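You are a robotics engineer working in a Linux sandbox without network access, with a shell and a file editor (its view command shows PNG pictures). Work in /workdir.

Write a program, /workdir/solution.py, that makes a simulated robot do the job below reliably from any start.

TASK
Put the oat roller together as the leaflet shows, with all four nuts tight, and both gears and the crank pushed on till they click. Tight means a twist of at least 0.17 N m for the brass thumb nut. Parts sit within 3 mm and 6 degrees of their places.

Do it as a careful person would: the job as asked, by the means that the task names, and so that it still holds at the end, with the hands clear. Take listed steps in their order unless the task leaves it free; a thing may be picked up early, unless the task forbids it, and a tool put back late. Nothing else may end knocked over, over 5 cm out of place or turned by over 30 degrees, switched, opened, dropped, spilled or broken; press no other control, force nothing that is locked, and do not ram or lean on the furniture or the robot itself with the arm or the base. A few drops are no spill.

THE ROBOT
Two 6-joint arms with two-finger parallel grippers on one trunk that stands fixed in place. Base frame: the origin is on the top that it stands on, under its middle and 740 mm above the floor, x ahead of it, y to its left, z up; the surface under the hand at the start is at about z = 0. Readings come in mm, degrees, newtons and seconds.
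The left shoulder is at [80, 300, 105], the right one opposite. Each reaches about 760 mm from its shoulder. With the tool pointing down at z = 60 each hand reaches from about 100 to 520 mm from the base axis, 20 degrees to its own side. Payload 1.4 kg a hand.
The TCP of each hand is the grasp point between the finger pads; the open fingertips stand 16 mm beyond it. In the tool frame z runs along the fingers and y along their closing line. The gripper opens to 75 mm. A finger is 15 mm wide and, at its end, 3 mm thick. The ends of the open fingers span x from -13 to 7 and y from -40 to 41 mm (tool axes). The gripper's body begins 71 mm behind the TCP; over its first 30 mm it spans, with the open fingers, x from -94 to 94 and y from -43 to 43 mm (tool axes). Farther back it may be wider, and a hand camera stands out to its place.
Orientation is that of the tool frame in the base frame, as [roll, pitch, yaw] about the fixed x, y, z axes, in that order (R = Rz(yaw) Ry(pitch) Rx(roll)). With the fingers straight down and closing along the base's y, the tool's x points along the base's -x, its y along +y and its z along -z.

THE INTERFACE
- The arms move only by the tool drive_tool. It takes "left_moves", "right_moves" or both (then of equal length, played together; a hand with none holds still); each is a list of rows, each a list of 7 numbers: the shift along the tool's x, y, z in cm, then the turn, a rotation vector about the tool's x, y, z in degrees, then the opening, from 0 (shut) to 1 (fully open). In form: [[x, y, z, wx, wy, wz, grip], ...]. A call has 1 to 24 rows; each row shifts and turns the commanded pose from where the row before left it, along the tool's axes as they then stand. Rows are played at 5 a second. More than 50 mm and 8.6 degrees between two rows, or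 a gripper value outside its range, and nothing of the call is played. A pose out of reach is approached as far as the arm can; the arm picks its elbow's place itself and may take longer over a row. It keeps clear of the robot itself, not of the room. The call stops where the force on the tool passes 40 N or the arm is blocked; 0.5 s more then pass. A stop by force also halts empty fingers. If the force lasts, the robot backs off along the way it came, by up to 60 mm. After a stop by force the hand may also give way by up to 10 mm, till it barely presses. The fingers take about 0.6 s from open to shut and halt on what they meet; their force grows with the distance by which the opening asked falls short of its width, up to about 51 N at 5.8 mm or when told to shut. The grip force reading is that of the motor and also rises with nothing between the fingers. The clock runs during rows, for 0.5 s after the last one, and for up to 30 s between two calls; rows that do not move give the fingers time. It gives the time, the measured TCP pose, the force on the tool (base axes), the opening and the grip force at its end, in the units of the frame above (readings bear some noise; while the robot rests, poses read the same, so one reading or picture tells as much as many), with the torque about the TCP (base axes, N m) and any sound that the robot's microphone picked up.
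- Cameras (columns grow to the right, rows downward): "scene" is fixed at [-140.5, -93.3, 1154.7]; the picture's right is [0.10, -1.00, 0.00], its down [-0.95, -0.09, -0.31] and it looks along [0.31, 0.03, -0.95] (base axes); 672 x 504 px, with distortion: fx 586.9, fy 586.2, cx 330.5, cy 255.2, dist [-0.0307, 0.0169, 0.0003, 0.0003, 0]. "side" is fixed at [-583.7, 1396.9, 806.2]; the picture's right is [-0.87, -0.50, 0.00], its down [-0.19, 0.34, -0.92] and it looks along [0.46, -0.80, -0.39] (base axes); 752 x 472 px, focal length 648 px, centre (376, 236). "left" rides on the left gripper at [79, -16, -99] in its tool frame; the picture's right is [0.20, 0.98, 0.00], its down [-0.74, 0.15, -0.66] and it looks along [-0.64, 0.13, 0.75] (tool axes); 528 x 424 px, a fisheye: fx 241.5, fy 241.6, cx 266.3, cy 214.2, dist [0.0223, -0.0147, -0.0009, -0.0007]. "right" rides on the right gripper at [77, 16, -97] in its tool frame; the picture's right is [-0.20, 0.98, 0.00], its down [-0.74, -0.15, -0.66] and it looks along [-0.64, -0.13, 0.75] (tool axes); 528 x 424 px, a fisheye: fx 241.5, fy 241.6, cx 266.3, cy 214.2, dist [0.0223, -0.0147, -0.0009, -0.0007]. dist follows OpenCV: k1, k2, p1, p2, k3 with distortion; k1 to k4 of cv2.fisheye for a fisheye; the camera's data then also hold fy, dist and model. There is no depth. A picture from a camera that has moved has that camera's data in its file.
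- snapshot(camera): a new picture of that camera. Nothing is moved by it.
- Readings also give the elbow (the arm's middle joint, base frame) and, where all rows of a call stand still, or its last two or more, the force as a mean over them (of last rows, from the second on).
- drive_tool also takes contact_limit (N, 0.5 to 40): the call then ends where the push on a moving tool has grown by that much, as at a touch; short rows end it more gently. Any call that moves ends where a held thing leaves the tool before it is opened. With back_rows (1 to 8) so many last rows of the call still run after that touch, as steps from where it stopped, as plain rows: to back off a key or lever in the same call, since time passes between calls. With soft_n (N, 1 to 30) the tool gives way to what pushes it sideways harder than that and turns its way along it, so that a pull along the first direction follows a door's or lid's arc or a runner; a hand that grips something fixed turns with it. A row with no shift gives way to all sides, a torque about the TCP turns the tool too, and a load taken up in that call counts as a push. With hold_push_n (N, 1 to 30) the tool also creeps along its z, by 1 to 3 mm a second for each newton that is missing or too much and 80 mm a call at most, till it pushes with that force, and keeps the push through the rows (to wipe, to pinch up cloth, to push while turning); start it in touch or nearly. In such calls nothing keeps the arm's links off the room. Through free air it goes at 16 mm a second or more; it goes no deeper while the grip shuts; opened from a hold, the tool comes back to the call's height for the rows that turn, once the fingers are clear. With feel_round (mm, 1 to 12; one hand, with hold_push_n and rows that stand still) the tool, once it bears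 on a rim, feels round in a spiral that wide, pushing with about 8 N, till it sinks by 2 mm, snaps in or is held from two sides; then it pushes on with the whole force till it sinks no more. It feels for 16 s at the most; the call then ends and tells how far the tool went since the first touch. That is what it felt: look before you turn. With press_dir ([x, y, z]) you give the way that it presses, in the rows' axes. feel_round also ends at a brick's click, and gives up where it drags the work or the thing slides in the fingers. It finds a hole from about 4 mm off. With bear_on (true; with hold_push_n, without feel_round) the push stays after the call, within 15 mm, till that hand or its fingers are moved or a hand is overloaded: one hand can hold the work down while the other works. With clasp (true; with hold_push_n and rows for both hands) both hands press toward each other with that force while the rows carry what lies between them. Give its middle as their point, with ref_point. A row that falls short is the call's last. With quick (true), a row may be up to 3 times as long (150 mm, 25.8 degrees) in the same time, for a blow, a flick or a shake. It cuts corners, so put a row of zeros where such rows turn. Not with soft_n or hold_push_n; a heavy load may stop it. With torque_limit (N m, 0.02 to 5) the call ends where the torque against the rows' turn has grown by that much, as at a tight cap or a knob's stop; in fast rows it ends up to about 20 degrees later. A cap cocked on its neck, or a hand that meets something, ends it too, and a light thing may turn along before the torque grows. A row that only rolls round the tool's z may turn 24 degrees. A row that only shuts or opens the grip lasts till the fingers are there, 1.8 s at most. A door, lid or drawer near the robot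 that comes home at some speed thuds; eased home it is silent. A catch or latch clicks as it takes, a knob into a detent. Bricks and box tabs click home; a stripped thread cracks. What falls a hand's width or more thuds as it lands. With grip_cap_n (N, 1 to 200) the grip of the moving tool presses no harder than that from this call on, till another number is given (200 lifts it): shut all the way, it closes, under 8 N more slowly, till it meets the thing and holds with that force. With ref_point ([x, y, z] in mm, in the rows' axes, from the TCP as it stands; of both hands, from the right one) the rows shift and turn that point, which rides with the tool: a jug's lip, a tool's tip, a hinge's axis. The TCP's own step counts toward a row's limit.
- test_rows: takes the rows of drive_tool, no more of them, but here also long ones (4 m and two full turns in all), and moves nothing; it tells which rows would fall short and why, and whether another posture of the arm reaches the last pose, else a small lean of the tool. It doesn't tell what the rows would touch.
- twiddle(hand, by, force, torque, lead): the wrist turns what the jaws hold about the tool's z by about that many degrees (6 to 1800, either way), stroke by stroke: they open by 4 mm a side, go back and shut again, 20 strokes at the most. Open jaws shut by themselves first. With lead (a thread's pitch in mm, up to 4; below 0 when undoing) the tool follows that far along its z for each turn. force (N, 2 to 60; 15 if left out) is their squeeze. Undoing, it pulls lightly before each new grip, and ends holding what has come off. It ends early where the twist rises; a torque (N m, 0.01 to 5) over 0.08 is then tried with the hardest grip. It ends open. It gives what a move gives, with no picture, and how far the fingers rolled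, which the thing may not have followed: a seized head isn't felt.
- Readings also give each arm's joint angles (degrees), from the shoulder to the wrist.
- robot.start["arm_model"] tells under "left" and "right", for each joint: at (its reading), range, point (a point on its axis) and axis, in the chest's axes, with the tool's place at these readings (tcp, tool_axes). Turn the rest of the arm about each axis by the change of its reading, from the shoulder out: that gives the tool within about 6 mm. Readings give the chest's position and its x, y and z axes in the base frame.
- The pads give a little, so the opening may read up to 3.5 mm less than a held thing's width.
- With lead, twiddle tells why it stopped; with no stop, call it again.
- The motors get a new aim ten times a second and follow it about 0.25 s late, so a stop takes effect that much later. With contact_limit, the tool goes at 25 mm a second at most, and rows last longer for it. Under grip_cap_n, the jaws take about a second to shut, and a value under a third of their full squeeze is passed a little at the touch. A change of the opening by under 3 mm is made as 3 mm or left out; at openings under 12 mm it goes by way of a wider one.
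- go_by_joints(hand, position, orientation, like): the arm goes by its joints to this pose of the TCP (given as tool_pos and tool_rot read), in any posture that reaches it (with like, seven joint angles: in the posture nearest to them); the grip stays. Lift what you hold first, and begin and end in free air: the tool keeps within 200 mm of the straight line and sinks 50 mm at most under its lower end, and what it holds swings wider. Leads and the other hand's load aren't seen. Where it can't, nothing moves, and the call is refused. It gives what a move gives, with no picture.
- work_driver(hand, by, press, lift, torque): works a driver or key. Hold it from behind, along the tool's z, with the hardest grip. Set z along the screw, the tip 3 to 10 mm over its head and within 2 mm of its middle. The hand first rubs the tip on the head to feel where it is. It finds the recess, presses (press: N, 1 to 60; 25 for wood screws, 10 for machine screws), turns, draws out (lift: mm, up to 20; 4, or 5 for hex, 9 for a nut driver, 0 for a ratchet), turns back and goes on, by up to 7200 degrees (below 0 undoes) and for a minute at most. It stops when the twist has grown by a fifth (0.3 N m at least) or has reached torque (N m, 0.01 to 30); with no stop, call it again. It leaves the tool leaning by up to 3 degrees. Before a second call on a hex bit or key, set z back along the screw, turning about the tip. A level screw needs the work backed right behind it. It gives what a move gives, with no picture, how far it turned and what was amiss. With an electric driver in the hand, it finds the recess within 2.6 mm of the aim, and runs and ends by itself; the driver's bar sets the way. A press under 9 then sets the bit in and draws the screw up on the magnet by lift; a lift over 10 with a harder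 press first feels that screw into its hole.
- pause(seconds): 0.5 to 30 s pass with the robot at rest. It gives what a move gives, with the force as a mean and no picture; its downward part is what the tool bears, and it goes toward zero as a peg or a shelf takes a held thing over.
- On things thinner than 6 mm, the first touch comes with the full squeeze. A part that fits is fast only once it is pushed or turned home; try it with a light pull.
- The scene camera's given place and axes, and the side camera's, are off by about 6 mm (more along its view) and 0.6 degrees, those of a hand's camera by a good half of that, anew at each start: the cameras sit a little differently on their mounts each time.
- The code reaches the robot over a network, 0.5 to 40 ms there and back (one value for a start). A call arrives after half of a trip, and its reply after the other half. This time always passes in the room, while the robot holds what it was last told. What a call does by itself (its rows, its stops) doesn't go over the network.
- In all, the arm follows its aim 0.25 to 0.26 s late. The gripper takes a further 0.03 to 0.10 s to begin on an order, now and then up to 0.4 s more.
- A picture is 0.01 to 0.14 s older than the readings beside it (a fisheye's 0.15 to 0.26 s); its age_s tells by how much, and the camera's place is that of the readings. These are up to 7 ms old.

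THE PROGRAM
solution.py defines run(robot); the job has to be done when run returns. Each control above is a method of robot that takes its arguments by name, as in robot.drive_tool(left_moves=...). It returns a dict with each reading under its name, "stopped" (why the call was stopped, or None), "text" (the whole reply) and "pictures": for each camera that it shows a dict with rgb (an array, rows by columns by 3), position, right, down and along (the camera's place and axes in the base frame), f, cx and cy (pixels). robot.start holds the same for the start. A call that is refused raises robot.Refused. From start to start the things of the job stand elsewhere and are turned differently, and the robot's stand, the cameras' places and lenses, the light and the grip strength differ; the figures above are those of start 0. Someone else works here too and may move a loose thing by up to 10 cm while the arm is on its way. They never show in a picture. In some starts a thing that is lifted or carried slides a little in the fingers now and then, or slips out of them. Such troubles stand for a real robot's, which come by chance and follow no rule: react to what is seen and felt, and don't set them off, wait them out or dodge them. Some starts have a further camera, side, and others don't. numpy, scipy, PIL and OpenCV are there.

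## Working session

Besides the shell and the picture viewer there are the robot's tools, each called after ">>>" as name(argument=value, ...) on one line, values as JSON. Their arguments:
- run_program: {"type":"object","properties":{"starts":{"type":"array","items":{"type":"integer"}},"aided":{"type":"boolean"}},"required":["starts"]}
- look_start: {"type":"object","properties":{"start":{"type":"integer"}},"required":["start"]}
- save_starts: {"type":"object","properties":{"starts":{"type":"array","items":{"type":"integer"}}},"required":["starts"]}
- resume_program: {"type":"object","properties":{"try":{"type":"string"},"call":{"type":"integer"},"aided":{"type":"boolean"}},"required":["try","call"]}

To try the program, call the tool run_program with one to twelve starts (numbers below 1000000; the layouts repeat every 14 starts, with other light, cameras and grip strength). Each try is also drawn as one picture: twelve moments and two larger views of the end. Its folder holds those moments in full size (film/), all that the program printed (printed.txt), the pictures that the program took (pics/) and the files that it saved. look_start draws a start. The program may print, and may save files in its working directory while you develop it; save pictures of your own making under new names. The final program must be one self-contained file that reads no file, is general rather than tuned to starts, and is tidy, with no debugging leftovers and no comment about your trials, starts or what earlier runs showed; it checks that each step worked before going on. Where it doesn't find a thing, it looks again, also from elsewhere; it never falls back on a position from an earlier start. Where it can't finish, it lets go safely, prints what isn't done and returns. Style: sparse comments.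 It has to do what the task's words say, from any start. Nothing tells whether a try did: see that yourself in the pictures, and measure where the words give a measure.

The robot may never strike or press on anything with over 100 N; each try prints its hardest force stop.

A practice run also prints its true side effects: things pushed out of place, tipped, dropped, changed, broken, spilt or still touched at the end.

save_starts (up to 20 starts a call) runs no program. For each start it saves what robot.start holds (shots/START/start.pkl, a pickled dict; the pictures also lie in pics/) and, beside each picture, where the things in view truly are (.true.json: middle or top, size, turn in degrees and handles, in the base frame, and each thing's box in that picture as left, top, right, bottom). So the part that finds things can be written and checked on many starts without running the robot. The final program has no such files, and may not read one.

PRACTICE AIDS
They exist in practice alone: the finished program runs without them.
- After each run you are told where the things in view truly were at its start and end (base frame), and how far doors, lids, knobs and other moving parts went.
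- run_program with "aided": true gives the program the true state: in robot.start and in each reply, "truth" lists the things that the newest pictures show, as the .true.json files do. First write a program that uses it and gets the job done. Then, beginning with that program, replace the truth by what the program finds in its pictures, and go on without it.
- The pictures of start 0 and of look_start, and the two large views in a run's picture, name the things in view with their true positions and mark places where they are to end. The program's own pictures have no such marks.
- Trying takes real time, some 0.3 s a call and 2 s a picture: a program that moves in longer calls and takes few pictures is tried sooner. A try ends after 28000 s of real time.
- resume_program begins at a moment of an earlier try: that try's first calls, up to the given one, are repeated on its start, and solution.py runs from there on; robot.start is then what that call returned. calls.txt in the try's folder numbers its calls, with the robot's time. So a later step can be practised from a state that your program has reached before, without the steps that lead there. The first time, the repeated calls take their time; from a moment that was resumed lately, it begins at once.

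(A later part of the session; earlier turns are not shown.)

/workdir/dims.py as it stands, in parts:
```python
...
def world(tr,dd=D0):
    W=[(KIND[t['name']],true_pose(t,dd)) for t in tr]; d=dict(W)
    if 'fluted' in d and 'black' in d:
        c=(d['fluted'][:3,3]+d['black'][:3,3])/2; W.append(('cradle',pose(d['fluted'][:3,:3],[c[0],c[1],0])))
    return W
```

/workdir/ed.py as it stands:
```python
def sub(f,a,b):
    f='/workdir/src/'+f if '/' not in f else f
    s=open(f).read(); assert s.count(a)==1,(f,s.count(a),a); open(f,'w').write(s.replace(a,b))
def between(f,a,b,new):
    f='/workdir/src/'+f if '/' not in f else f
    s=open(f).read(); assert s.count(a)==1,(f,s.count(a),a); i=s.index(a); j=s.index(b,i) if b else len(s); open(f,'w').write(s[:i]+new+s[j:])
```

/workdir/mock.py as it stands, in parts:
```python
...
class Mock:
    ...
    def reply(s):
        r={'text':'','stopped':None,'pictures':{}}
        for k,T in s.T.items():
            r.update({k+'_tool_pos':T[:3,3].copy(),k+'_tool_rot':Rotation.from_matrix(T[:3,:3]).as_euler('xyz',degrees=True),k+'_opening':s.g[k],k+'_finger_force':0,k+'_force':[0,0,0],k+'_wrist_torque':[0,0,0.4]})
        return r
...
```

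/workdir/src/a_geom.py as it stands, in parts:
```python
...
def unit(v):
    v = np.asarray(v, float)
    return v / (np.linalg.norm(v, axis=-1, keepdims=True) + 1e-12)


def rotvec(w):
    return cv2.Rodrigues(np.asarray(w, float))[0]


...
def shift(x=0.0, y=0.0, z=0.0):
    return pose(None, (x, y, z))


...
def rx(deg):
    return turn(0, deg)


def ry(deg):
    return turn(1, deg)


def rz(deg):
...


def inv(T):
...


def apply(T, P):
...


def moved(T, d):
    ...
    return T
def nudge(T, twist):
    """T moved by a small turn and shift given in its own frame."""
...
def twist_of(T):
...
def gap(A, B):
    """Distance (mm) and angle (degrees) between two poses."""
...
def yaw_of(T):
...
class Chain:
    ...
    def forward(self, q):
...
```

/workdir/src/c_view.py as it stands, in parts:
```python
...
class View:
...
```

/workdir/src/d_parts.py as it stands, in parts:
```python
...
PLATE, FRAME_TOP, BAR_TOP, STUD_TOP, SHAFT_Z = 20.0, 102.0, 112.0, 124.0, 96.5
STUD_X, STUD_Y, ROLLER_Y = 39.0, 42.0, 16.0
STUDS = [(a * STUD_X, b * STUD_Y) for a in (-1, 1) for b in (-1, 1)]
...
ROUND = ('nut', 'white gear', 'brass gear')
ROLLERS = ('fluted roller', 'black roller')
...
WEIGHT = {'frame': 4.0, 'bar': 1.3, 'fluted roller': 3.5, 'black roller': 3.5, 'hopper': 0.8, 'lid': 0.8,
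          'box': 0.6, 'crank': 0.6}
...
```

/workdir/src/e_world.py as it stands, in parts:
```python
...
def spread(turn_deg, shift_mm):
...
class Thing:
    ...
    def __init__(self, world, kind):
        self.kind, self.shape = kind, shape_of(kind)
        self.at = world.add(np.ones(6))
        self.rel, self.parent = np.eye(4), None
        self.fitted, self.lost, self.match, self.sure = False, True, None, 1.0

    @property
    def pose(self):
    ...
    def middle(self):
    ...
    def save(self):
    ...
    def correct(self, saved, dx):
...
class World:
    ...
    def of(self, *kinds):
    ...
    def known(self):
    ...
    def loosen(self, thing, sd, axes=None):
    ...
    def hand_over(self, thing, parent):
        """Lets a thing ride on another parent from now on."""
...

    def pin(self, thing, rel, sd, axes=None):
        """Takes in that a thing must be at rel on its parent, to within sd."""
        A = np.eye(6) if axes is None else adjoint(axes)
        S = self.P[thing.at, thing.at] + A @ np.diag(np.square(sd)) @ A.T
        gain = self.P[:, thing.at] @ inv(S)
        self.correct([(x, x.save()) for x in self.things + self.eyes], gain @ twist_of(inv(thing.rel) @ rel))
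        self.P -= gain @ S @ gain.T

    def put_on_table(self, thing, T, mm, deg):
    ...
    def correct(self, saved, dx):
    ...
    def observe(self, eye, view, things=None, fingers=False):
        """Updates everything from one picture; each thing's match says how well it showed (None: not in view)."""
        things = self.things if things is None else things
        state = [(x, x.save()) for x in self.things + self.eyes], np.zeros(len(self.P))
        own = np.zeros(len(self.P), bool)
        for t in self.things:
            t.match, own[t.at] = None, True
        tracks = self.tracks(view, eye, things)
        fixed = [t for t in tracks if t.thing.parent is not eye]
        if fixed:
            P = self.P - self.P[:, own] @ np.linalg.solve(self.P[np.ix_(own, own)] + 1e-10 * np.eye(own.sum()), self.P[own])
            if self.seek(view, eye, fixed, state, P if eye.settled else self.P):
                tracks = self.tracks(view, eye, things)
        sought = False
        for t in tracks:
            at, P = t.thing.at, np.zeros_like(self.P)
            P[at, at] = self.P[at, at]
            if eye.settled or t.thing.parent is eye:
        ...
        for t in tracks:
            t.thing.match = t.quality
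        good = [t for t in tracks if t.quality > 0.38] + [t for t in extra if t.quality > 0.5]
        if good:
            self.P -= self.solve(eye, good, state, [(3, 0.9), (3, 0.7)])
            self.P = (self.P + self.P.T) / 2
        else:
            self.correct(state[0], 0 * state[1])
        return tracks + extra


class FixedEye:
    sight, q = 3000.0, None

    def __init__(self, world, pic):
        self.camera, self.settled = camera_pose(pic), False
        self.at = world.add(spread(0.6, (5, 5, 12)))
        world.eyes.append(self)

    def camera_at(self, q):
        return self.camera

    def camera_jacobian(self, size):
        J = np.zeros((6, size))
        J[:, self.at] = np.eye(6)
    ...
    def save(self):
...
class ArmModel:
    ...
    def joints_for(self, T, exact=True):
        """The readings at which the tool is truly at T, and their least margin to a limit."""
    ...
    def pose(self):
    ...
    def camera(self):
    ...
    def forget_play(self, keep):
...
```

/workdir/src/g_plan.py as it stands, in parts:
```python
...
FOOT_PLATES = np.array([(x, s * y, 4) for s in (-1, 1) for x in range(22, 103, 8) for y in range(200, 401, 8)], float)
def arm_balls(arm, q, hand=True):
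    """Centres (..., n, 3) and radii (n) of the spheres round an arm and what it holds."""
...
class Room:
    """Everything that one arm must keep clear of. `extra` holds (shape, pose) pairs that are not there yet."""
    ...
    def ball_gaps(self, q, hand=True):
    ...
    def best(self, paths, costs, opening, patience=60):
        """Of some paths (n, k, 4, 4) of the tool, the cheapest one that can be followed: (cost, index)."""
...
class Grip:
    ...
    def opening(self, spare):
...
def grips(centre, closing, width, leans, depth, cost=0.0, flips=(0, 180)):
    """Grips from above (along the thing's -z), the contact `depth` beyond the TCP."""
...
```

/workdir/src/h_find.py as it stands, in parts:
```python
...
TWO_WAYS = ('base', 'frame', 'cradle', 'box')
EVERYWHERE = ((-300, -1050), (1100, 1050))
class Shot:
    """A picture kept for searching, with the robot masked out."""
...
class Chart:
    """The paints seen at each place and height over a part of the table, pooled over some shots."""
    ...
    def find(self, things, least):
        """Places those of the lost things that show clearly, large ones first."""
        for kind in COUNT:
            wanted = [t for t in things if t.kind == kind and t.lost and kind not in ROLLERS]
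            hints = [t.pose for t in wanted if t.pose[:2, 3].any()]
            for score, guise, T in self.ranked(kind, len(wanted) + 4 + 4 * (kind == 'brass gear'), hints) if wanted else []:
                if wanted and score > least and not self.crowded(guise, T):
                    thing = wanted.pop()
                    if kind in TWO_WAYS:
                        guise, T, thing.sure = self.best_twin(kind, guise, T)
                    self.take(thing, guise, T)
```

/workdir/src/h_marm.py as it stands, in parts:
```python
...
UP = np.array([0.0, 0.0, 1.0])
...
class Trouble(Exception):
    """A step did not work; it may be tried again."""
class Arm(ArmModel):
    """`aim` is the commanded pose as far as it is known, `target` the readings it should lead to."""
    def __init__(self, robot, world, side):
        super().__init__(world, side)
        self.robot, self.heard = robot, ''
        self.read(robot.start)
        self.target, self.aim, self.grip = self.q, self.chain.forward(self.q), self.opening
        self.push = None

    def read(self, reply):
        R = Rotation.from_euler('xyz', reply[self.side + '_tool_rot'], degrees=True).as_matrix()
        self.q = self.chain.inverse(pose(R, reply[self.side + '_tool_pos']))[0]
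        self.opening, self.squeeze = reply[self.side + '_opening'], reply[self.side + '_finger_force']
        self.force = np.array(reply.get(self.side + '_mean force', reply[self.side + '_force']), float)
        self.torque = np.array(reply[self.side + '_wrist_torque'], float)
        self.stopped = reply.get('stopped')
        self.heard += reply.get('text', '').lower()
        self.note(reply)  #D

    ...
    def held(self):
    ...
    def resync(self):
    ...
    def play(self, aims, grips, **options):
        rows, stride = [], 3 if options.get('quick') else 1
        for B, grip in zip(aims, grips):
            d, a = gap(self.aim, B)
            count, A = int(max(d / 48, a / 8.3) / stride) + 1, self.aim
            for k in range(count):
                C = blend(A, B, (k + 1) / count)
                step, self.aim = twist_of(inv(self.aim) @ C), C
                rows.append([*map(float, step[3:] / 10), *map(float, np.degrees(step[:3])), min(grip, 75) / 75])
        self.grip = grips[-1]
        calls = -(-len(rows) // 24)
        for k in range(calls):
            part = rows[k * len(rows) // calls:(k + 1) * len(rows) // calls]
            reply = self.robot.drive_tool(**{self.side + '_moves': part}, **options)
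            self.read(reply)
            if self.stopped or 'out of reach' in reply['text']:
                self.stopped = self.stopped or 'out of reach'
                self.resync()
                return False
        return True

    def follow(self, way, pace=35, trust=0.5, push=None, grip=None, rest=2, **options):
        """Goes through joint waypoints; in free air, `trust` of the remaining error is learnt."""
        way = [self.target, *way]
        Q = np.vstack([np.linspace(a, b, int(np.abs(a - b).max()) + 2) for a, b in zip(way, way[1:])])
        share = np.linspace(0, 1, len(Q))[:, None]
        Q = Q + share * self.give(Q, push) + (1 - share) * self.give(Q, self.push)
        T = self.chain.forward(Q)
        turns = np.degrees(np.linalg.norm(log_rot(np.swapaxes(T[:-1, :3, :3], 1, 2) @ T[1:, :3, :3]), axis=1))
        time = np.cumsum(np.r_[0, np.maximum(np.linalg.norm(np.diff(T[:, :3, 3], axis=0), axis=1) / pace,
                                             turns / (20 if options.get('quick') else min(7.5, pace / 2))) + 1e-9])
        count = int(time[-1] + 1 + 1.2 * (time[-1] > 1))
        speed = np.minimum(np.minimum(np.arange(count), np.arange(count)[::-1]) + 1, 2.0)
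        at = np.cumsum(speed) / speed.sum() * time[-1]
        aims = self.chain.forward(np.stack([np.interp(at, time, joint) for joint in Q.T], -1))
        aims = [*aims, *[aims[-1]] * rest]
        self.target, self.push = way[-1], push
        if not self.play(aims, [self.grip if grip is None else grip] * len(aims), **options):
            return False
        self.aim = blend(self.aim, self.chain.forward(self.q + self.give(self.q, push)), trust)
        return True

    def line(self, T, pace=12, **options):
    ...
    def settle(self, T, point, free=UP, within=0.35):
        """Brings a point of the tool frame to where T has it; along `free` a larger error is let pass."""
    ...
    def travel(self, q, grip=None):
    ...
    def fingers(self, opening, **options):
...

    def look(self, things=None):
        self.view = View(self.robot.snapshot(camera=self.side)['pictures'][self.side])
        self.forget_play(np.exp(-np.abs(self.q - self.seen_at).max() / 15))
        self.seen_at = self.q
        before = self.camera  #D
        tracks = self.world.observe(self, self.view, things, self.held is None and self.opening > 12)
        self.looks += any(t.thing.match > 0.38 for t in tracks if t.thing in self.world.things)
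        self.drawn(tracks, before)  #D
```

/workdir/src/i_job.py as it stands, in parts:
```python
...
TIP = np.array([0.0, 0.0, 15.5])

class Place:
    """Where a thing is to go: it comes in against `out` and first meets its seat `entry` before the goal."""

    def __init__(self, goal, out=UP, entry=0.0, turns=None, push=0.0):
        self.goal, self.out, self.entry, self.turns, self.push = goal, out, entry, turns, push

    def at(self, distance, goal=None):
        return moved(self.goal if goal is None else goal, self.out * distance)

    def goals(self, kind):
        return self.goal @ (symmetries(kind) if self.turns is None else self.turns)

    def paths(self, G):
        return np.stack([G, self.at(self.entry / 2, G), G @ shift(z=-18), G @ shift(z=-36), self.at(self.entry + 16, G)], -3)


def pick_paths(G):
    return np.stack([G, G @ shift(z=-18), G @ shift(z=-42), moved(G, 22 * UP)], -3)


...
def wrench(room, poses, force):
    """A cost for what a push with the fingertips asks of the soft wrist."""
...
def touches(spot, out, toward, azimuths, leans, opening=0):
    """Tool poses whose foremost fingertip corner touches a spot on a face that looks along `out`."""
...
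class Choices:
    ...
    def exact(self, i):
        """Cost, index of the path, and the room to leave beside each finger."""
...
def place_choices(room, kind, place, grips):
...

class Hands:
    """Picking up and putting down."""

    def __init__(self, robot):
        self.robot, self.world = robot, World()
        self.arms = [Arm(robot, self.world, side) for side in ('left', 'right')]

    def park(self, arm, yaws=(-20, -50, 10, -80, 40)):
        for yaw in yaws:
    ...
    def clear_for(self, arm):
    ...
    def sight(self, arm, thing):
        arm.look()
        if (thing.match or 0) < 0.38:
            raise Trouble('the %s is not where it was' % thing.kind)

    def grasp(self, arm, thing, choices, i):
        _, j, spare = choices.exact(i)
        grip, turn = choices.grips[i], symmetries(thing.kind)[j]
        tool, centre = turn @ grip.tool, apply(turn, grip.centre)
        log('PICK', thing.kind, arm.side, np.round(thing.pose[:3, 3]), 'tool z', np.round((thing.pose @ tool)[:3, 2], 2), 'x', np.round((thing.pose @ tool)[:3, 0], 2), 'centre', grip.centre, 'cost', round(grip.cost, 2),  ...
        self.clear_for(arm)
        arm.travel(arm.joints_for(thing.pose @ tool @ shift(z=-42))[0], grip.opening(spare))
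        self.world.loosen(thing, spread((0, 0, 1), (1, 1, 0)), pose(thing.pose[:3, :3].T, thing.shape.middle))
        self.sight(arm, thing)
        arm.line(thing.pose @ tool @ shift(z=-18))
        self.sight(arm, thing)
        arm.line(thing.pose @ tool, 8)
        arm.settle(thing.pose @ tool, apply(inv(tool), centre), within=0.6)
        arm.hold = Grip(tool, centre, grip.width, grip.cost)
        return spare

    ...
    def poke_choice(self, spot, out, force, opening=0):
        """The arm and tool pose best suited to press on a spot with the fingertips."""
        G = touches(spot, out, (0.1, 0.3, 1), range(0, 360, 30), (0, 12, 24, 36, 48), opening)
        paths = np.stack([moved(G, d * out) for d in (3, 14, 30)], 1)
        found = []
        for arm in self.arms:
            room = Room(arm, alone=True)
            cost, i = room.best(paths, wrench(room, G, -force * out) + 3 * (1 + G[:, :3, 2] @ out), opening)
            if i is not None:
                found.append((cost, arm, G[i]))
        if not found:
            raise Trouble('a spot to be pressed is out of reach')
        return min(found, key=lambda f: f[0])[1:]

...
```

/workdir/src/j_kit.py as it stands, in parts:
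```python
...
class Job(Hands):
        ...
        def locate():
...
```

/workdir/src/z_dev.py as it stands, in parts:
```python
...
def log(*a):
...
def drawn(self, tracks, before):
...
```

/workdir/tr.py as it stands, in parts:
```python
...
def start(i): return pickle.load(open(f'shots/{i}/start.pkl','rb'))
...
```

```bash
cd /workdir && cp -r src /tmp/src_ctx5 && cat > /tmp/p.py <<'E'
import sys; sys.path.insert(0,'/workdir')
from ed import *
# ---- world
sub('e_world.py',"        self.fitted, self.lost, self.match, self.sure = False, True, None, 1.0\n",
"        self.lost, self.match, self.sure = True, None, 1.0\n        self.stood, self.seat, self.done = None, None, False\n")
sub('e_world.py',"""    def pin(self, thing, rel, sd, axes=None):""",'''    def tie(self, thing, eye):
        """Takes in that a thing on the table was placed from one picture, and so shares that camera's error."""
        A, ray = np.zeros((6, 6)), apply(inv(eye.camera), thing.middle)
        for k, error in enumerate(np.eye(6) * 1e-4):
            C = nudge(eye.camera, error)
            way = C[:3, :3] @ ray
            spot = C[:3, 3] + way * (thing.middle[2] - C[2, 3]) / way[2]
            T = shift(*spot) @ rz(yaw_of(C @ inv(eye.camera))) @ shift(*-thing.middle) @ thing.pose
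            A[:, k] = twist_of(inv(thing.pose) @ T) * 1e4
        self.P[thing.at, :] += A @ self.P[eye.at, :]
        self.P[:, thing.at] += self.P[:, eye.at] @ A.T

    def keep(self):
        return [(x, x.save()) for x in self.things + self.eyes]

    def pin(self, thing, rel, sd, axes=None):''')
sub('e_world.py',"self.correct([(x, x.save()) for x in self.things + self.eyes], gain","self.correct(self.keep(), gain")
sub('e_world.py',"state = [(x, x.save()) for x in self.things + self.eyes], np.zeros","state = self.keep(), np.zeros")
sub('e_world.py',"""        for t in self.things:
            t.match, own[t.at] = None, True
""","""        for t in self.things:
            own[t.at] = True
        for t in things:
            t.match = None
""")
sub('e_world.py',"""        return tracks + extra


class FixedEye""",'''        return tracks + extra

    def widen(self, eye, view, thing, spreads, axes):
        """Where a thing showed poorly, seeks it farther and farther off in the same picture."""
        for sd in spreads:
            match, saved, P = thing.match, self.keep(), self.P.copy()
            if match is None or match > 0.62:
                break
            self.loosen(thing, sd, axes)
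            self.observe(eye, view, [thing])
            if (thing.match or 0) < max(match + 0.06, 0.47):
                thing.match, self.P = match, P
                self.correct(saved, np.zeros(len(P)))


class FixedEye''')
# ---- finder
sub('h_find.py',"""            wanted = [t for t in things if t.kind == kind and t.lost and kind not in ROLLERS]
""","""            wanted = [t for t in things if t.kind == kind and t.lost and not (kind in ROLLERS and self.world.of('cradle')[0].lost)]
""")
# ---- arm
sub('h_marm.py',"self.robot, self.heard = robot, ''","self.robot, self.clicked, self.hold = robot, False, None")
sub('h_marm.py',"""        self.heard += reply.get('text', '').lower()
""","""        self.clicked |= any(sound in line for line in reply.get('text', '').split('\\n') if 'heard' in line for sound in ('snap', 'click'))
""")
sub('h_marm.py',"""            self.read(reply)
            if self.stopped or""","""            self.read(reply)
            if self.held and self.load and self.opening < max(self.hold.width - 6, 0.8):
                self.lose()
            if self.stopped or""")
sub('h_marm.py',"""    def follow(self""","""    def lose(self):
        thing, self.load = self.held, 0.0
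        self.world.put_on_table(thing, moved(thing.pose, -thing.middle[2] * UP), 30, 30)
        thing.lost = True
        self.resync()
        raise Trouble('the %s slipped out of the fingers' % thing.kind)

    def follow(self""")
between('h_marm.py',"    def look(self",None,'''    def picture(self):
        self.forget_play(np.exp(-np.abs(self.q - self.seen_at).max() / 15))
        self.seen_at = self.q
        return self.robot.snapshot(camera=self.side)['pictures'][self.side]

    def look(self, view=None):
        self.view = view or View(self.picture())
        before = self.camera  #D
        for _ in range(1 if self.settled else 2):
            tracks = self.world.observe(self, self.view, None, self.held is None and self.opening > 12)
            self.looks += sum(t.quality > 0.5 for t in tracks) > 2
        self.drawn(tracks, before)  #D
''')
E
python3 /tmp/p.py && cat > src/i_a_scout.py <<'E'


# ---------------------------------------------------------------- keeping track of things

PARKED = (-20, 70, 80, 90, 0)
LOOKOUTS = (((-15, 75, 82, 60, 110), (5, 60, -50)), ((15, 45, 82, 60, 110), (35, -20)), ((-15, 75, 82, 120, -110), (110, 50, -10)))


def flat_axes(thing):
    return pose(thing.pose[:3, :3].T, thing.shape.middle)


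class Scout:
    def __init__(self, robot):
        self.robot, self.world = robot, World()
        self.arms = [Arm(robot, self.world, side) for side in ('left', 'right')]
        self.scene = FixedEye(self.world, robot.start['pictures']['scene'])
        self.base, self.table = self.world.of('base')[0], None

    def loose(self, *kinds):
        """The parts that still lie about, of some kinds or of all."""
        return [t for t in self.world.of(*(kinds or SEATS)) if t.parent is None and not t.lost]

    def park(self, arm, avoid=None):
        """Puts an arm up out of the way, and clear of the spheres `avoid`."""
        parked = np.abs(arm.target[1:] - PARKED).max() < 2
        for yaw in [arm.target[0]] * int(parked) + [-15, -40, 10, -65, 35, -90]:
            q = np.r_[yaw, PARKED]
            C, r = arm_balls(arm, q)
            if Room(arm).ball_gaps(q[None]).min() > 15 and (avoid is None or (cdist(C, avoid[0]) - r[:, None] - avoid[1]).min() > 70):
                return None if parked and yaw == arm.target[0] else arm.travel(q)

    def go(self, arm, q, grip=None):
        for other in self.arms:
            if other is not arm:
                self.park(other, arm_balls(arm, q))
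        arm.travel(q, grip)

    def shoot(self, eye):
        if eye is self.scene:
            shot = Shot(self.world, eye, self.robot.snapshot(camera='scene')['pictures']['scene'])
            self.world.observe(eye, shot.view)
            scene_log(self, shot)  #D
        else:
            shot = Shot(self.world, eye, eye.picture())
            eye.look(shot.view)
        return shot

    def find(self, things, shots, area, least=0.66):
        for thing in things:
            thing.lost = True
        Chart(self.world, [shot for shot in shots if shot.eye.settled], area).find(things, least)
        log('find', *['%s %s' % (t.kind, '--' if t.lost else '%s %d %.2f' % (np.round(t.pose[:2, 3]), yaw_of(t.pose), t.sure)) for t in things])  #D
        return not any(thing.lost for thing in things)

    def survey(self):
        shots = [] if self.scene.settled else [Shot(self.world, self.scene, self.robot.start['pictures']['scene'])]
        for arm in self.arms:
            arm.follow([np.r_[arm.q[0], PARKED[:4], arm.q[5]], np.r_[-45, PARKED]], 42)
        shots.append(self.shoot(self.scene))
        self.scene.settled = True
        self.find(self.world.things, shots, EVERYWHERE, 0.88)
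        for thing in self.world.known:
            self.world.tie(thing, self.scene)
        self.search(self.world.things, shots)
        corners = [apply(t.pose, t.shape.hull) for t in self.world.things] + [FOOT_PLATES, [(-48, 0, 0)]]
        self.table = ConvexHull(np.vstack(corners)[:, :2]).equations
        for thing in self.world.of(*TWO_WAYS):
            if thing.sure < 0.2:
                self.refind(thing, shots)

    def search(self, things, shots):
        """Looks over the whole table, from more and more places, until these things are found."""
        for posture, yaws in LOOKOUTS:
            for arm, yaw in product(self.arms, yaws):
                q = np.r_[yaw, posture]
                if Room(arm, alone=True).ball_gaps(q[None]).min() > 15:
                    self.go(arm, q, 75)
                    shots.append(self.shoot(arm))
            if self.find(things, shots, EVERYWHERE):
                return
        raise Trouble('not found: ' + ', '.join(thing.kind for thing in things if thing.lost))

    def vantage(self, spot, distance, shun=None):
        """Brings a hand's camera to where it sees a spot well, from another side than `shun`; returns the arm."""
        views = (rz(np.arange(0, 360, 30.0))[:, None] @ ry(np.arange(12, 70, 14.0)) @ rx(180)).reshape(-1, 4, 4)
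        views = (views[:, None] @ rz(np.arange(0, 360, 45.0))).reshape(-1, 4, 4)
        cost = 4 * (1 + views[:, 2, 2]) + (0 if shun is None else 4 * np.maximum(views[:, :3, 2] @ unit(spot - shun) - 0.6, 0))
        found = []
        for arm in self.arms:
            G = shift(*spot) @ views @ shift(z=-distance) @ rx(-15) @ inv(arm.mount)
            Q = arm.joints_for(G, False)[0]
            total, i = Room(arm, alone=True).best(G[:, None], cost + np.abs(Q - arm.q).sum(1) / 300 + 9 * (G[:, 2, 3] < 105), 110, 200)
            if i is not None:
                found.append((total, arm, Q[i]))
        if not found:
            raise Trouble('a place cannot be looked at')
        _, arm, q = min(found, key=lambda f: f[0])
        self.go(arm, q, 75)
        return arm

    def refind(self, thing, shots=()):
        """Looks for a thing round its last place, and then everywhere."""
        spot, shun, shots = thing.middle, None, list(shots)
        things = [thing, *self.world.of(*ROLLERS)] if thing.kind == 'cradle' else [thing]
        area = spot[:2] - 240, spot[:2] + 240
        if not shots:
            shots.append(self.shoot(self.scene))
            self.find(things, shots, area, 0.8)
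        for _ in range(2):
            arm = self.vantage(spot if thing.lost else thing.middle, 300 if thing.lost else 230, shun)
            shun, thing.lost = arm.camera[:3, 3], True
            shots.append(self.shoot(arm))
            if self.find(things, shots, area) and thing.sure > 0.15:
                return
        if thing.lost:
            self.search(things, shots)

    def review(self):
        """Finds anew what is lost, or no longer shows where it was."""
        self.shoot(self.scene)
        gone = [t for t in self.loose() + [self.base] if t.match is not None and t.match < 0.3]
        for thing in gone + [t for t in self.world.things if t.lost]:
            self.refind(thing)

    def sight(self, arm, thing):
        arm.look()
        free = thing.kind not in ROUND
        self.world.widen(arm, arm.view, thing, [spread((0, 0, free * k / 1.5), (k, k, 0)) for k in (4, 11)], flat_axes(thing))
        if (thing.match or 0) < 0.38:
            thing.lost = True
            raise Trouble('the %s is not where it was' % thing.kind)
E
cat > /tmp/p.py <<'E'
import sys; sys.path.insert(0,'/workdir')
from ed import *
between('i_job.py','class Place:','    def at(self','''class Place:
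    """Where a thing is to go: it comes in against `out` and first meets its seat `entry` before the goal.

    It is let go `short` of the goal, leaning by `lean`; `play` is how far from the goal it may come to rest."""

    def __init__(self, goal, entry=0.0, play=None, out=UP, lean=(0, 0, 0), short=0.0, turns=None, push=0.0):
        self.goal, self.entry, self.play, self.out = goal, entry, play, np.array(out, float)
        self.lean, self.short, self.turns, self.push = np.array(lean, float), short, turns, push

    def on(self, T):
        return Place(T @ self.goal, self.entry, self.play, T[:3, :3] @ self.out, T[:3, :3] @ self.lean, self.short, self.turns, self.push)

    def left(self, T):
        return (T[:3, 3] - self.goal[:3, 3]) @ self.out

''')
sub('i_job.py','''def pick_paths(G):''','''def shaft_seat(y, x, end, rest, **more):
    return Place(shift(x, y, SHAFT_Z) @ rest, end - x, spread(0.6, (0.5, 0.5, 0.5)), (1, 0, 0), **more)


SEATS = {
    'frame': [Place(shift(STUD_X, 0, PLATE), STUD_TOP - PLATE, spread((0.1, 0.1, 0.8), (0.8, 0.6, 0.1)), lean=(2, 0, 0)).on(rz(a))
              for a in (0, 180)],
    'box': [Place(shift(0, 0.3, PLATE), FRAME_TOP - PLATE, spread((0.1, 0.1, 1), (1, 1, 0.1)), lean=(0, 2, 0))],
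    'fluted roller': [Place(shift(0, -ROLLER_Y, SHAFT_Z), 21, spread((0.1, 0.2, 0.5), (0.7, 0.5, 0.2)))],
    'black roller': [Place(shift(0, ROLLER_Y, SHAFT_Z), 21, spread((0.1, 0.2, 0.5), (0.7, 0.5, 0.2)))],
    'bar': [Place(shift(a * STUD_X, 0, FRAME_TOP), STUD_TOP - FRAME_TOP, spread((0.2, 0.2, 0.7), (0.5, 0.5, 0.1)),
                  lean=(0.7 * a, 0, 0), short=5.5) for a in (-1, 1)],
    'nut': [Place(shift(*at, BAR_TOP), STUD_TOP - BAR_TOP, spread(0.3, (0.2, 0.2, 0.2)), short=6) for at in STUDS],
    'white gear': [shaft_seat(ROLLER_Y, 48, 60, ry(90), push=16)],
    'brass gear': [shaft_seat(-ROLLER_Y, 48, 74, ry(90), push=16)],
    'crank': [shaft_seat(-ROLLER_Y, 61, 74, np.eye(4), turns=rx(np.arange(-105, 106, 15.0)))],
    'hopper': [Place(shift(0, 0, BAR_TOP), 11, spread((0.2, 0.2, 1), (0.8, 0.8, 0.2)))],
    'lid': [Place(shift(0, 0, BAR_TOP + 70), 6, spread((0.2, 0.2, 1.5), (1.2, 1.2, 0.2)))]}


def pick_paths(G):''')
between('i_job.py','class Hands:','    def grasp(','''class Hands(Scout):
    """Picking up and putting down."""

''')
between('i_job.py',"        self.clear_for(arm)\n        arm.travel(arm.joints_for(thing.pose @ tool @ shift(z=-42))",None,'''        self.go(arm, arm.joints_for(thing.pose @ tool @ shift(z=-42))[0], grip.opening(spare))
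        self.world.loosen(thing, spread((0, 0, thing.kind not in ROUND), (1, 1, 0)), flat_axes(thing))
        self.sight(arm, thing)
        arm.line(thing.pose @ tool @ shift(z=-18))
        self.sight(arm, thing)
        arm.line(thing.pose @ tool, 8)
        arm.settle(thing.pose @ tool, apply(inv(tool), centre), within=0.6)
        arm.hold = Grip(tool, centre, grip.width, grip.cost)
        return spare

    def pick(self, arm, thing, choices, i):
        self.tried = choices.grips[i]
        spare = self.grasp(arm, thing, choices, i)
        grip, tool, centre = arm.hold, arm.hold.tool, arm.hold.centre
        thing.stood = thing.pose
        self.world.hand_over(thing, arm)
        arm.fingers(0)
        log('closed', arm.opening, 'for', grip.width, 'rel', np.round(twist_of(inv(tool) @ inv(thing.rel)) * [57.3, 57.3, 57.3, 1, 1, 1], 1))  #D
        if not max(grip.width - 4.5, 0.8) < arm.opening < grip.width + 2.5:
            self.let_go(arm, max(grip.opening(spare), arm.opening + 6), None)
            thing.lost = True
            raise Trouble('the grip on the %s failed' % thing.kind)
        axes = pose(tool[:3, :3], centre)
        self.world.loosen(thing, spread((1.5, 0.5, 1.5), (0.4, 1.5, 0.4)), axes)
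        self.world.pin(thing, inv(tool), spread((0.5, 20, 0.5), (20, 0.2, 20)), axes)
        arm.load = WEIGHT.get(thing.kind, 0.3)
        arm.line(moved(arm.pose, 22 * UP), 8, rest=2)
        self.check_hold(arm, 1.0)

    def check_hold(self, arm, slip):
        """Sees how the held thing lies in the fingers now; True if it has slid."""
        thing, sd = arm.held, spread((0.4, 1.5, 0.8), (1, 0.1, 1))
        before, axes = thing.rel, pose(inv(thing.rel)[:3, :3], arm.hold.centre)
        self.world.loosen(thing, slip * sd, axes)
        arm.look()
        self.world.widen(arm, arm.view, thing, (4 * sd, 8 * sd), axes)
        log('in hand', np.round(twist_of(inv(arm.hold.tool) @ inv(thing.rel)) * [57.3, 57.3, 57.3, 1, 1, 1], 1), thing.match, 'F', arm.force, arm.torque)  #D
        return max(gap(before @ axes, thing.rel @ axes)) > 3.5

    def let_go(self, arm, opening, parent):
        thing = arm.held
        self.world.hand_over(thing, parent)
        arm.load, arm.push, arm.target = 0.0, None, arm.q
        arm.play([arm.chain.forward(arm.q)] * 3, [arm.grip, opening, opening])
        self.world.loosen(thing, spread(0.7, 0.7))
        arm.line(arm.pose @ shift(z=-36), 8)

    def carry(self, arm, place):
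        """Brings the held thing to just before its place; returns the goal chosen and the room beside the fingers."""
        thing = arm.held
        for _ in range(3):
            grip = Grip(inv(thing.rel), arm.hold.centre, arm.hold.width, 0)
            cost, j, spare = place_choices(Room(arm, alone=True, slack=2.5), thing.kind, place, [grip]).exact(0)
            if j is None:
                raise Trouble('the %s cannot be put in place as it is held' % thing.kind)
            turn = inv(place.goal) @ place.goals(thing.kind)[j]
            log('CARRY', thing.kind, round(cost, 1), 'tool z', np.round((place.goal @ turn @ grip.tool)[:3, 2], 2))  #D
            self.go(arm, arm.joints_for(place.at(place.entry + 16) @ turn @ grip.tool)[0])
            if not self.check_hold(arm, 1.5):
                break
        return turn, spare

    def set_down(self, arm, T):
        thing, place = arm.held, Place(T, 8 * (arm.held.kind in ROLLERS))
        turn, spare = self.carry(arm, place)
        arm.line(place.at(5) @ turn @ inv(thing.rel))
        arm.line(place.at(-1.5) @ turn @ inv(thing.rel), 3, trust=0)
        self.let_go(arm, arm.hold.opening(spare), None)
        self.world.put_on_table(thing, T if thing.kind in ROLLERS else T @ turn, 2, 3)
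        self.sight(arm, thing)

    def insert(self, arm, locate):
        """Feeds the held thing a little way into the place that `locate` gives from what is known."""
        thing = arm.held
        turn, spare = self.carry(arm, locate())
        for offset in ((0, 0), (0, 0), (1, 0), (-1, 0), (0, 1), (0, -1), (1.5, 1.2), (-1.5, -1.2), (1.5, -1.2), (-1.5, 1.2)):
            for _ in range(2):
                place = locate()
                T = place.at(place.entry + 3) @ turn @ inv(thing.rel)
                arm.line(T, 6)
                self.check_hold(arm, 0.3)
                place = locate()
                if gap(T @ thing.rel, place.at(place.entry + 3) @ turn)[0] < 1.5:
                    break
            T = moved(place.at(place.entry + 2.5), place.goal[:3, :2] @ offset if thing.kind != 'crank' else place.goal[:3, 1:3] @ offset)
            T = T @ turn @ inv(thing.rel)
            arm.line(T)
            arm.settle(T, thing.rel[:3, 3], place.out)
            before, depth = arm.force, min(5.0, place.entry - place.short - 1.5 * bool(place.short))
            arm.line(moved(T, -place.out * (2.5 + depth)), 1.5, trust=0, rest=2)
            left = place.left(thing.pose)
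            log('bite', offset, 'left', round(left, 1), 'of', place.entry, 'F', arm.force - before, arm.torque, 'off', self.off(thing, place, turn))  #D
            if left < place.entry - depth + 2.2 and (arm.force - before) @ place.out < 5:
                return turn, spare
            arm.line(T, 3, trust=0)
        raise Trouble('the %s does not go in' % thing.kind)

    def slide(self, arm, place, turn, end, lean=0.0):
        """Slides the held thing on until it is `end` from its goal, freeing it where it catches; True if it got there."""
        thing, left = arm.held, None
        side = unit(np.cross(place.out, (0.1, 1, 0.1)))
        for k in range(7):
            wander = lean + 1.2 * min(k, 1) * rotvec(2.4 * k * place.out) @ side
            tool = moved(place.goal, wander) @ turn @ inv(thing.rel)
            if k:
                arm.line(place.at(min(left + 2.5, place.entry - 2), tool), 3, trust=0)
            arm.line(place.at(end - 1.5, tool), 5, trust=0, contact_limit=6 + k)
            if k % 3 == 2:
                self.check_hold(arm, 0.7)
            left = place.left(thing.pose)
            log('slide', k, 'F', arm.force, arm.torque, 'off', self.off(thing, place, turn), arm.stopped)  #D
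            if left < end + 1.6:
                return True
        return False

    def off(self, thing, place, turn):  #D
        return np.round(twist_of(inv(place.goal @ turn) @ thing.pose) * [57.3, 57.3, 57.3, 1, 1, 1], 1)  #D

    def press(self, thing, place, spots, forces, opening=0):
        """Presses a thing on toward its place with the fingertips, at one of some spots (in its frame), till it clicks."""
        found = []
        for arm, spot in product(self.arms, spots):
            G = touches(apply(thing.pose, spot), place.out, (0.1, 0.3, 1), range(0, 360, 30), (0, 12, 24, 36, 48), opening)
            room, paths = Room(arm, alone=True), np.stack([moved(G, d * place.out) for d in (3, 14, 30)], 1)
            cost, i = room.best(paths, wrench(room, G, -min(forces[-1], 18) * place.out) + 3 * (1 + G[:, :3, 2] @ place.out), opening, 200)
            if i is not None:
                found.append((cost, arm, inv(thing.pose) @ G[i]))
        if not found:
            raise Trouble('the %s cannot be pressed home' % thing.kind)
        _, arm, tool = min(found, key=lambda f: f[0])
        log('PRESS', thing.kind, arm.side, _, np.round((thing.pose @ tool)[:3, 2], 2), place.left(thing.pose))  #D
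        self.go(arm, arm.joints_for(place.at(30, thing.pose @ tool))[0], opening)
        arm.look()
        arm.line(place.at(3, thing.pose @ tool))
        T = place.at(-place.left(thing.pose), thing.pose @ tool)
        self.push(arm, T, TIP, place.out, forces)
        arm.line(place.at(30, T))
        return arm

    def push(self, arm, T, point, out, forces):
        arm.clicked = False
        for force in forces:
            went = arm.line(T, 3, trust=0, push=(point, -force * out), rest=3)
            log('push', force, 'F', round(arm.force @ out, 1), arm.force, arm.torque, 'off', apply(arm.pose, point) - apply(T, point), round(gap(arm.pose, T)[1], 1), arm.clicked)  #D
            if arm.clicked or not went:
                break
        arm.line(T, 3, trust=0)
''')
E
python3 /tmp/p.py; grep -n "bite" runs/01[2-8]*/log.txt | cut -c1-190 | head -40
```

```text
runs/012_start4/log.txt:13:168 439 bite (0, 0) left 17.5 of 22.0 F [ 0.62 -0.03  0.59] [-0.03  0.03  0.01] off [ 0.  -0.2 -0.1 -0.3 -0.1 17.5]
runs/012_start4/log.txt:29:187 488 bite (0, 0) left 17.8 of 22.0 F [ 0.62 -0.13  0.96] [-0.02  0.04 -0.01] off [-0.1 -0.  -0.2 -0.   0.3 17.8]
runs/017_start18/log.txt:18:25 65 bite (0, 0) left 98.3 of 104.0 F [-0.68  0.43  0.12] [ 0.04  0.03 -0.02] off [ 0.4  0.1 -0.1 -0.3 -0.1 98.3]
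runs/017_start18/log.txt:85:76 222 bite (0, 0) left 99.0 of 104.0 F [ 0.15 -0.11  0.01] [ 0.11 -0.03  0.05] off [ 0.  -0.1  0.   1.3  0.4 99. ]
runs/017_start18/log.txt:123:103 293 bite (0, 0) left 78.0 of 82.0 F [ 0.86 -1.49  0.81] [ 0.04  0.02 -0.01] off [ 0.   0.2  0.  -0.1 -0.  78. ]
runs/017_start18/log.txt:161:130 354 bite (0, 0) left 17.3 of 21 F [-0.65 -0.41  0.75] [0.02 0.06 0.01] off [-0.1  0.1  0.1  0.7 -2.8 17. ]
runs/017_start4/log.txt:18:27 67 bite (0, 0) left 97.7 of 104.0 F [ 5.77 -6.51  3.43] [0.   0.07 0.  ] off [ 0.3  0.3 -0.1 -1.   0.4 97.7]
runs/017_start4/log.txt:34:50 125 bite (0, 0) left 17.1 of 22.0 F [ 0.5  -0.18 -0.06] [-0.05  0.02  0.  ] off [-0.1  0.2 -0.3 -0.  -0.5 17.1]
runs/017_start4/log.txt:50:69 178 bite (0, 0) left 7.2 of 12.0 F [2.19 0.72 1.05] [-0.04  0.05 -0.03] off [ 0.   0.2  0.  -0.1  0.1  7.2]
runs/018_start18/log.txt:18:25 49 bite (0, 0) left 97.8 of 104.0 F [-0.34  0.65 -0.84] [ 0.04  0.03 -0.01] off [ 0.4  0.1  0.1  0.3  0.6 97.8]
runs/018_start18/log.txt:50:77 178 bite (0, 0) left 100.1 of 104.0 F [-0.8   0.46 -0.47] [0.12 0.   0.02] off [ -0.1  -0.1  -0.1   0.8  -0.8 100.1]
runs/018_start18/log.txt:69:101 246 bite (0, 0) left 19.1 of 21 F [ 0.86 -0.94  8.16] [-0.09 -0.23 -0.05] off [-0.4  0.   0.3  0.2 -8.  17.4]
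runs/018_start18/log.txt:72:108 264 bite (0, 0) left 19.1 of 21 F [2.22 0.07 9.76] [-0.06 -0.23 -0.04] off [-0.6  0.3 -0.1 -0.7 -7.7 17.5]
runs/018_start18/log.txt:75:118 287 bite (1, 0) left 18.8 of 21 F [-2.11 -1.4   7.72] [-0.03 -0.32 -0.06] off [-0.5 -0.1  0.5  0.  -7.5 17.2]
runs/018_start18/log.txt:78:128 309 bite (-0.5, 0.9) left 19.1 of 21 F [ 2.76 -0.34  9.33] [-0.1  -0.27 -0.08] off [-0.8  0.3  0.5 -0.8 -7.5 17.6]
runs/018_start18/log.txt:81:134 323 bite (-0.5, -0.9) left 18.5 of 21 F [ 3.34 -0.8  11.97] [-0.13 -0.3  -0.04] off [ 0.1 -0.   0.1 -0.5 -8.2 16.7]
runs/018_start18/log.txt:84:142 340 bite (0.9, 1.6) left 18.8 of 21 F [ 1.86 -0.08  5.79] [-0.06 -0.13 -0.04] off [-1.   0.2  0.3 -0.3 -7.8 17.2]
runs/018_start18/log.txt:87:152 361 bite (-1.8, 0) left 18.7 of 21 F [-1.61 -1.65  8.81] [-0.05 -0.29 -0.02] off [-0.7  0.1 -0.  -1.9 -7.7 17.1]
runs/018_start18/log.txt:90:157 374 bite (0.9, -1.6) left 18.2 of 21 F [-1.12 -0.97  9.19] [-0.06 -0.33 -0.09] off [-0.4  0.3  0.   0.9 -8.  16.4]
runs/018_start4/log.txt:18:24 50 bite (0, 0) left 98.3 of 104.0 F [ 5.06 -5.33  3.36] [ 0.04  0.03 -0.01] off [ 0.1  0.1  0.1 -0.5  0.2 98.3]
runs/018_start4/log.txt:47:68 166 bite (0, 0) left 99.7 of 104.0 F [ 2.84 -0.08  3.5 ] [ 0.07 -0.03  0.  ] off [ 0.2 -0.2  0.1  0.6  1.  99.7]
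runs/018_start4/log.txt:66:97 232 bite (0, 0) left 15.7 of 21 F [-1.72 -0.58 -1.29] [0.02 0.02 0.  ] off [ 0.  -0.1  0.1  1.3 -5.2 14.8]
runs/018_start4/log.txt:83:116 286 bite (0, 0) left 19.0 of 21 F [ 0.5  -6.51  7.  ] [-0.1  -0.11 -0.13] off [ -1.    0.1  -0.4  -0.5 -15.4  11.1]
runs/018_start4/log.txt:86:121 297 bite (0, 0) left 15.8 of 21 F [ 0.82 -0.02  1.02] [-0.03  0.02  0.02] off [  0.3   0.1   0.1   0.2 -12.3   9.9]
runs/018_start4/log.txt:105:145 366 bite (0, 0) left 17.3 of 22.0 F [ 0.13 -0.29  0.24] [-0.04  0.    0.04] off [ 0.2 -0.2 -0.1  0.1  0.7 17.3]
runs/018_start4/log.txt:125:176 427 bite (0, 0) left 17.1 of 22.0 F [-0.86 -0.08  0.17] [0.02 0.02 0.01] off [ 0.1 -0.1 -0.   0.6  0.8 17.1]
runs/018_start4/log.txt:154:208 501 bite (0, 0) left 6.1 of 11 F [0.1  0.74 0.34] [ 0.02 -0.02  0.  ] off [-0.2  0.   0.1 -0.1 -1.4  6.1]
runs/018_start4/log.txt:173:228 548 bite (0, 0) left 1.7 of 6 F [ 0.77 -0.11  4.69] [-0.13  0.1   0.  ] off [-0.1  0.2 -0.2  0.1 -0.   1.7]
```

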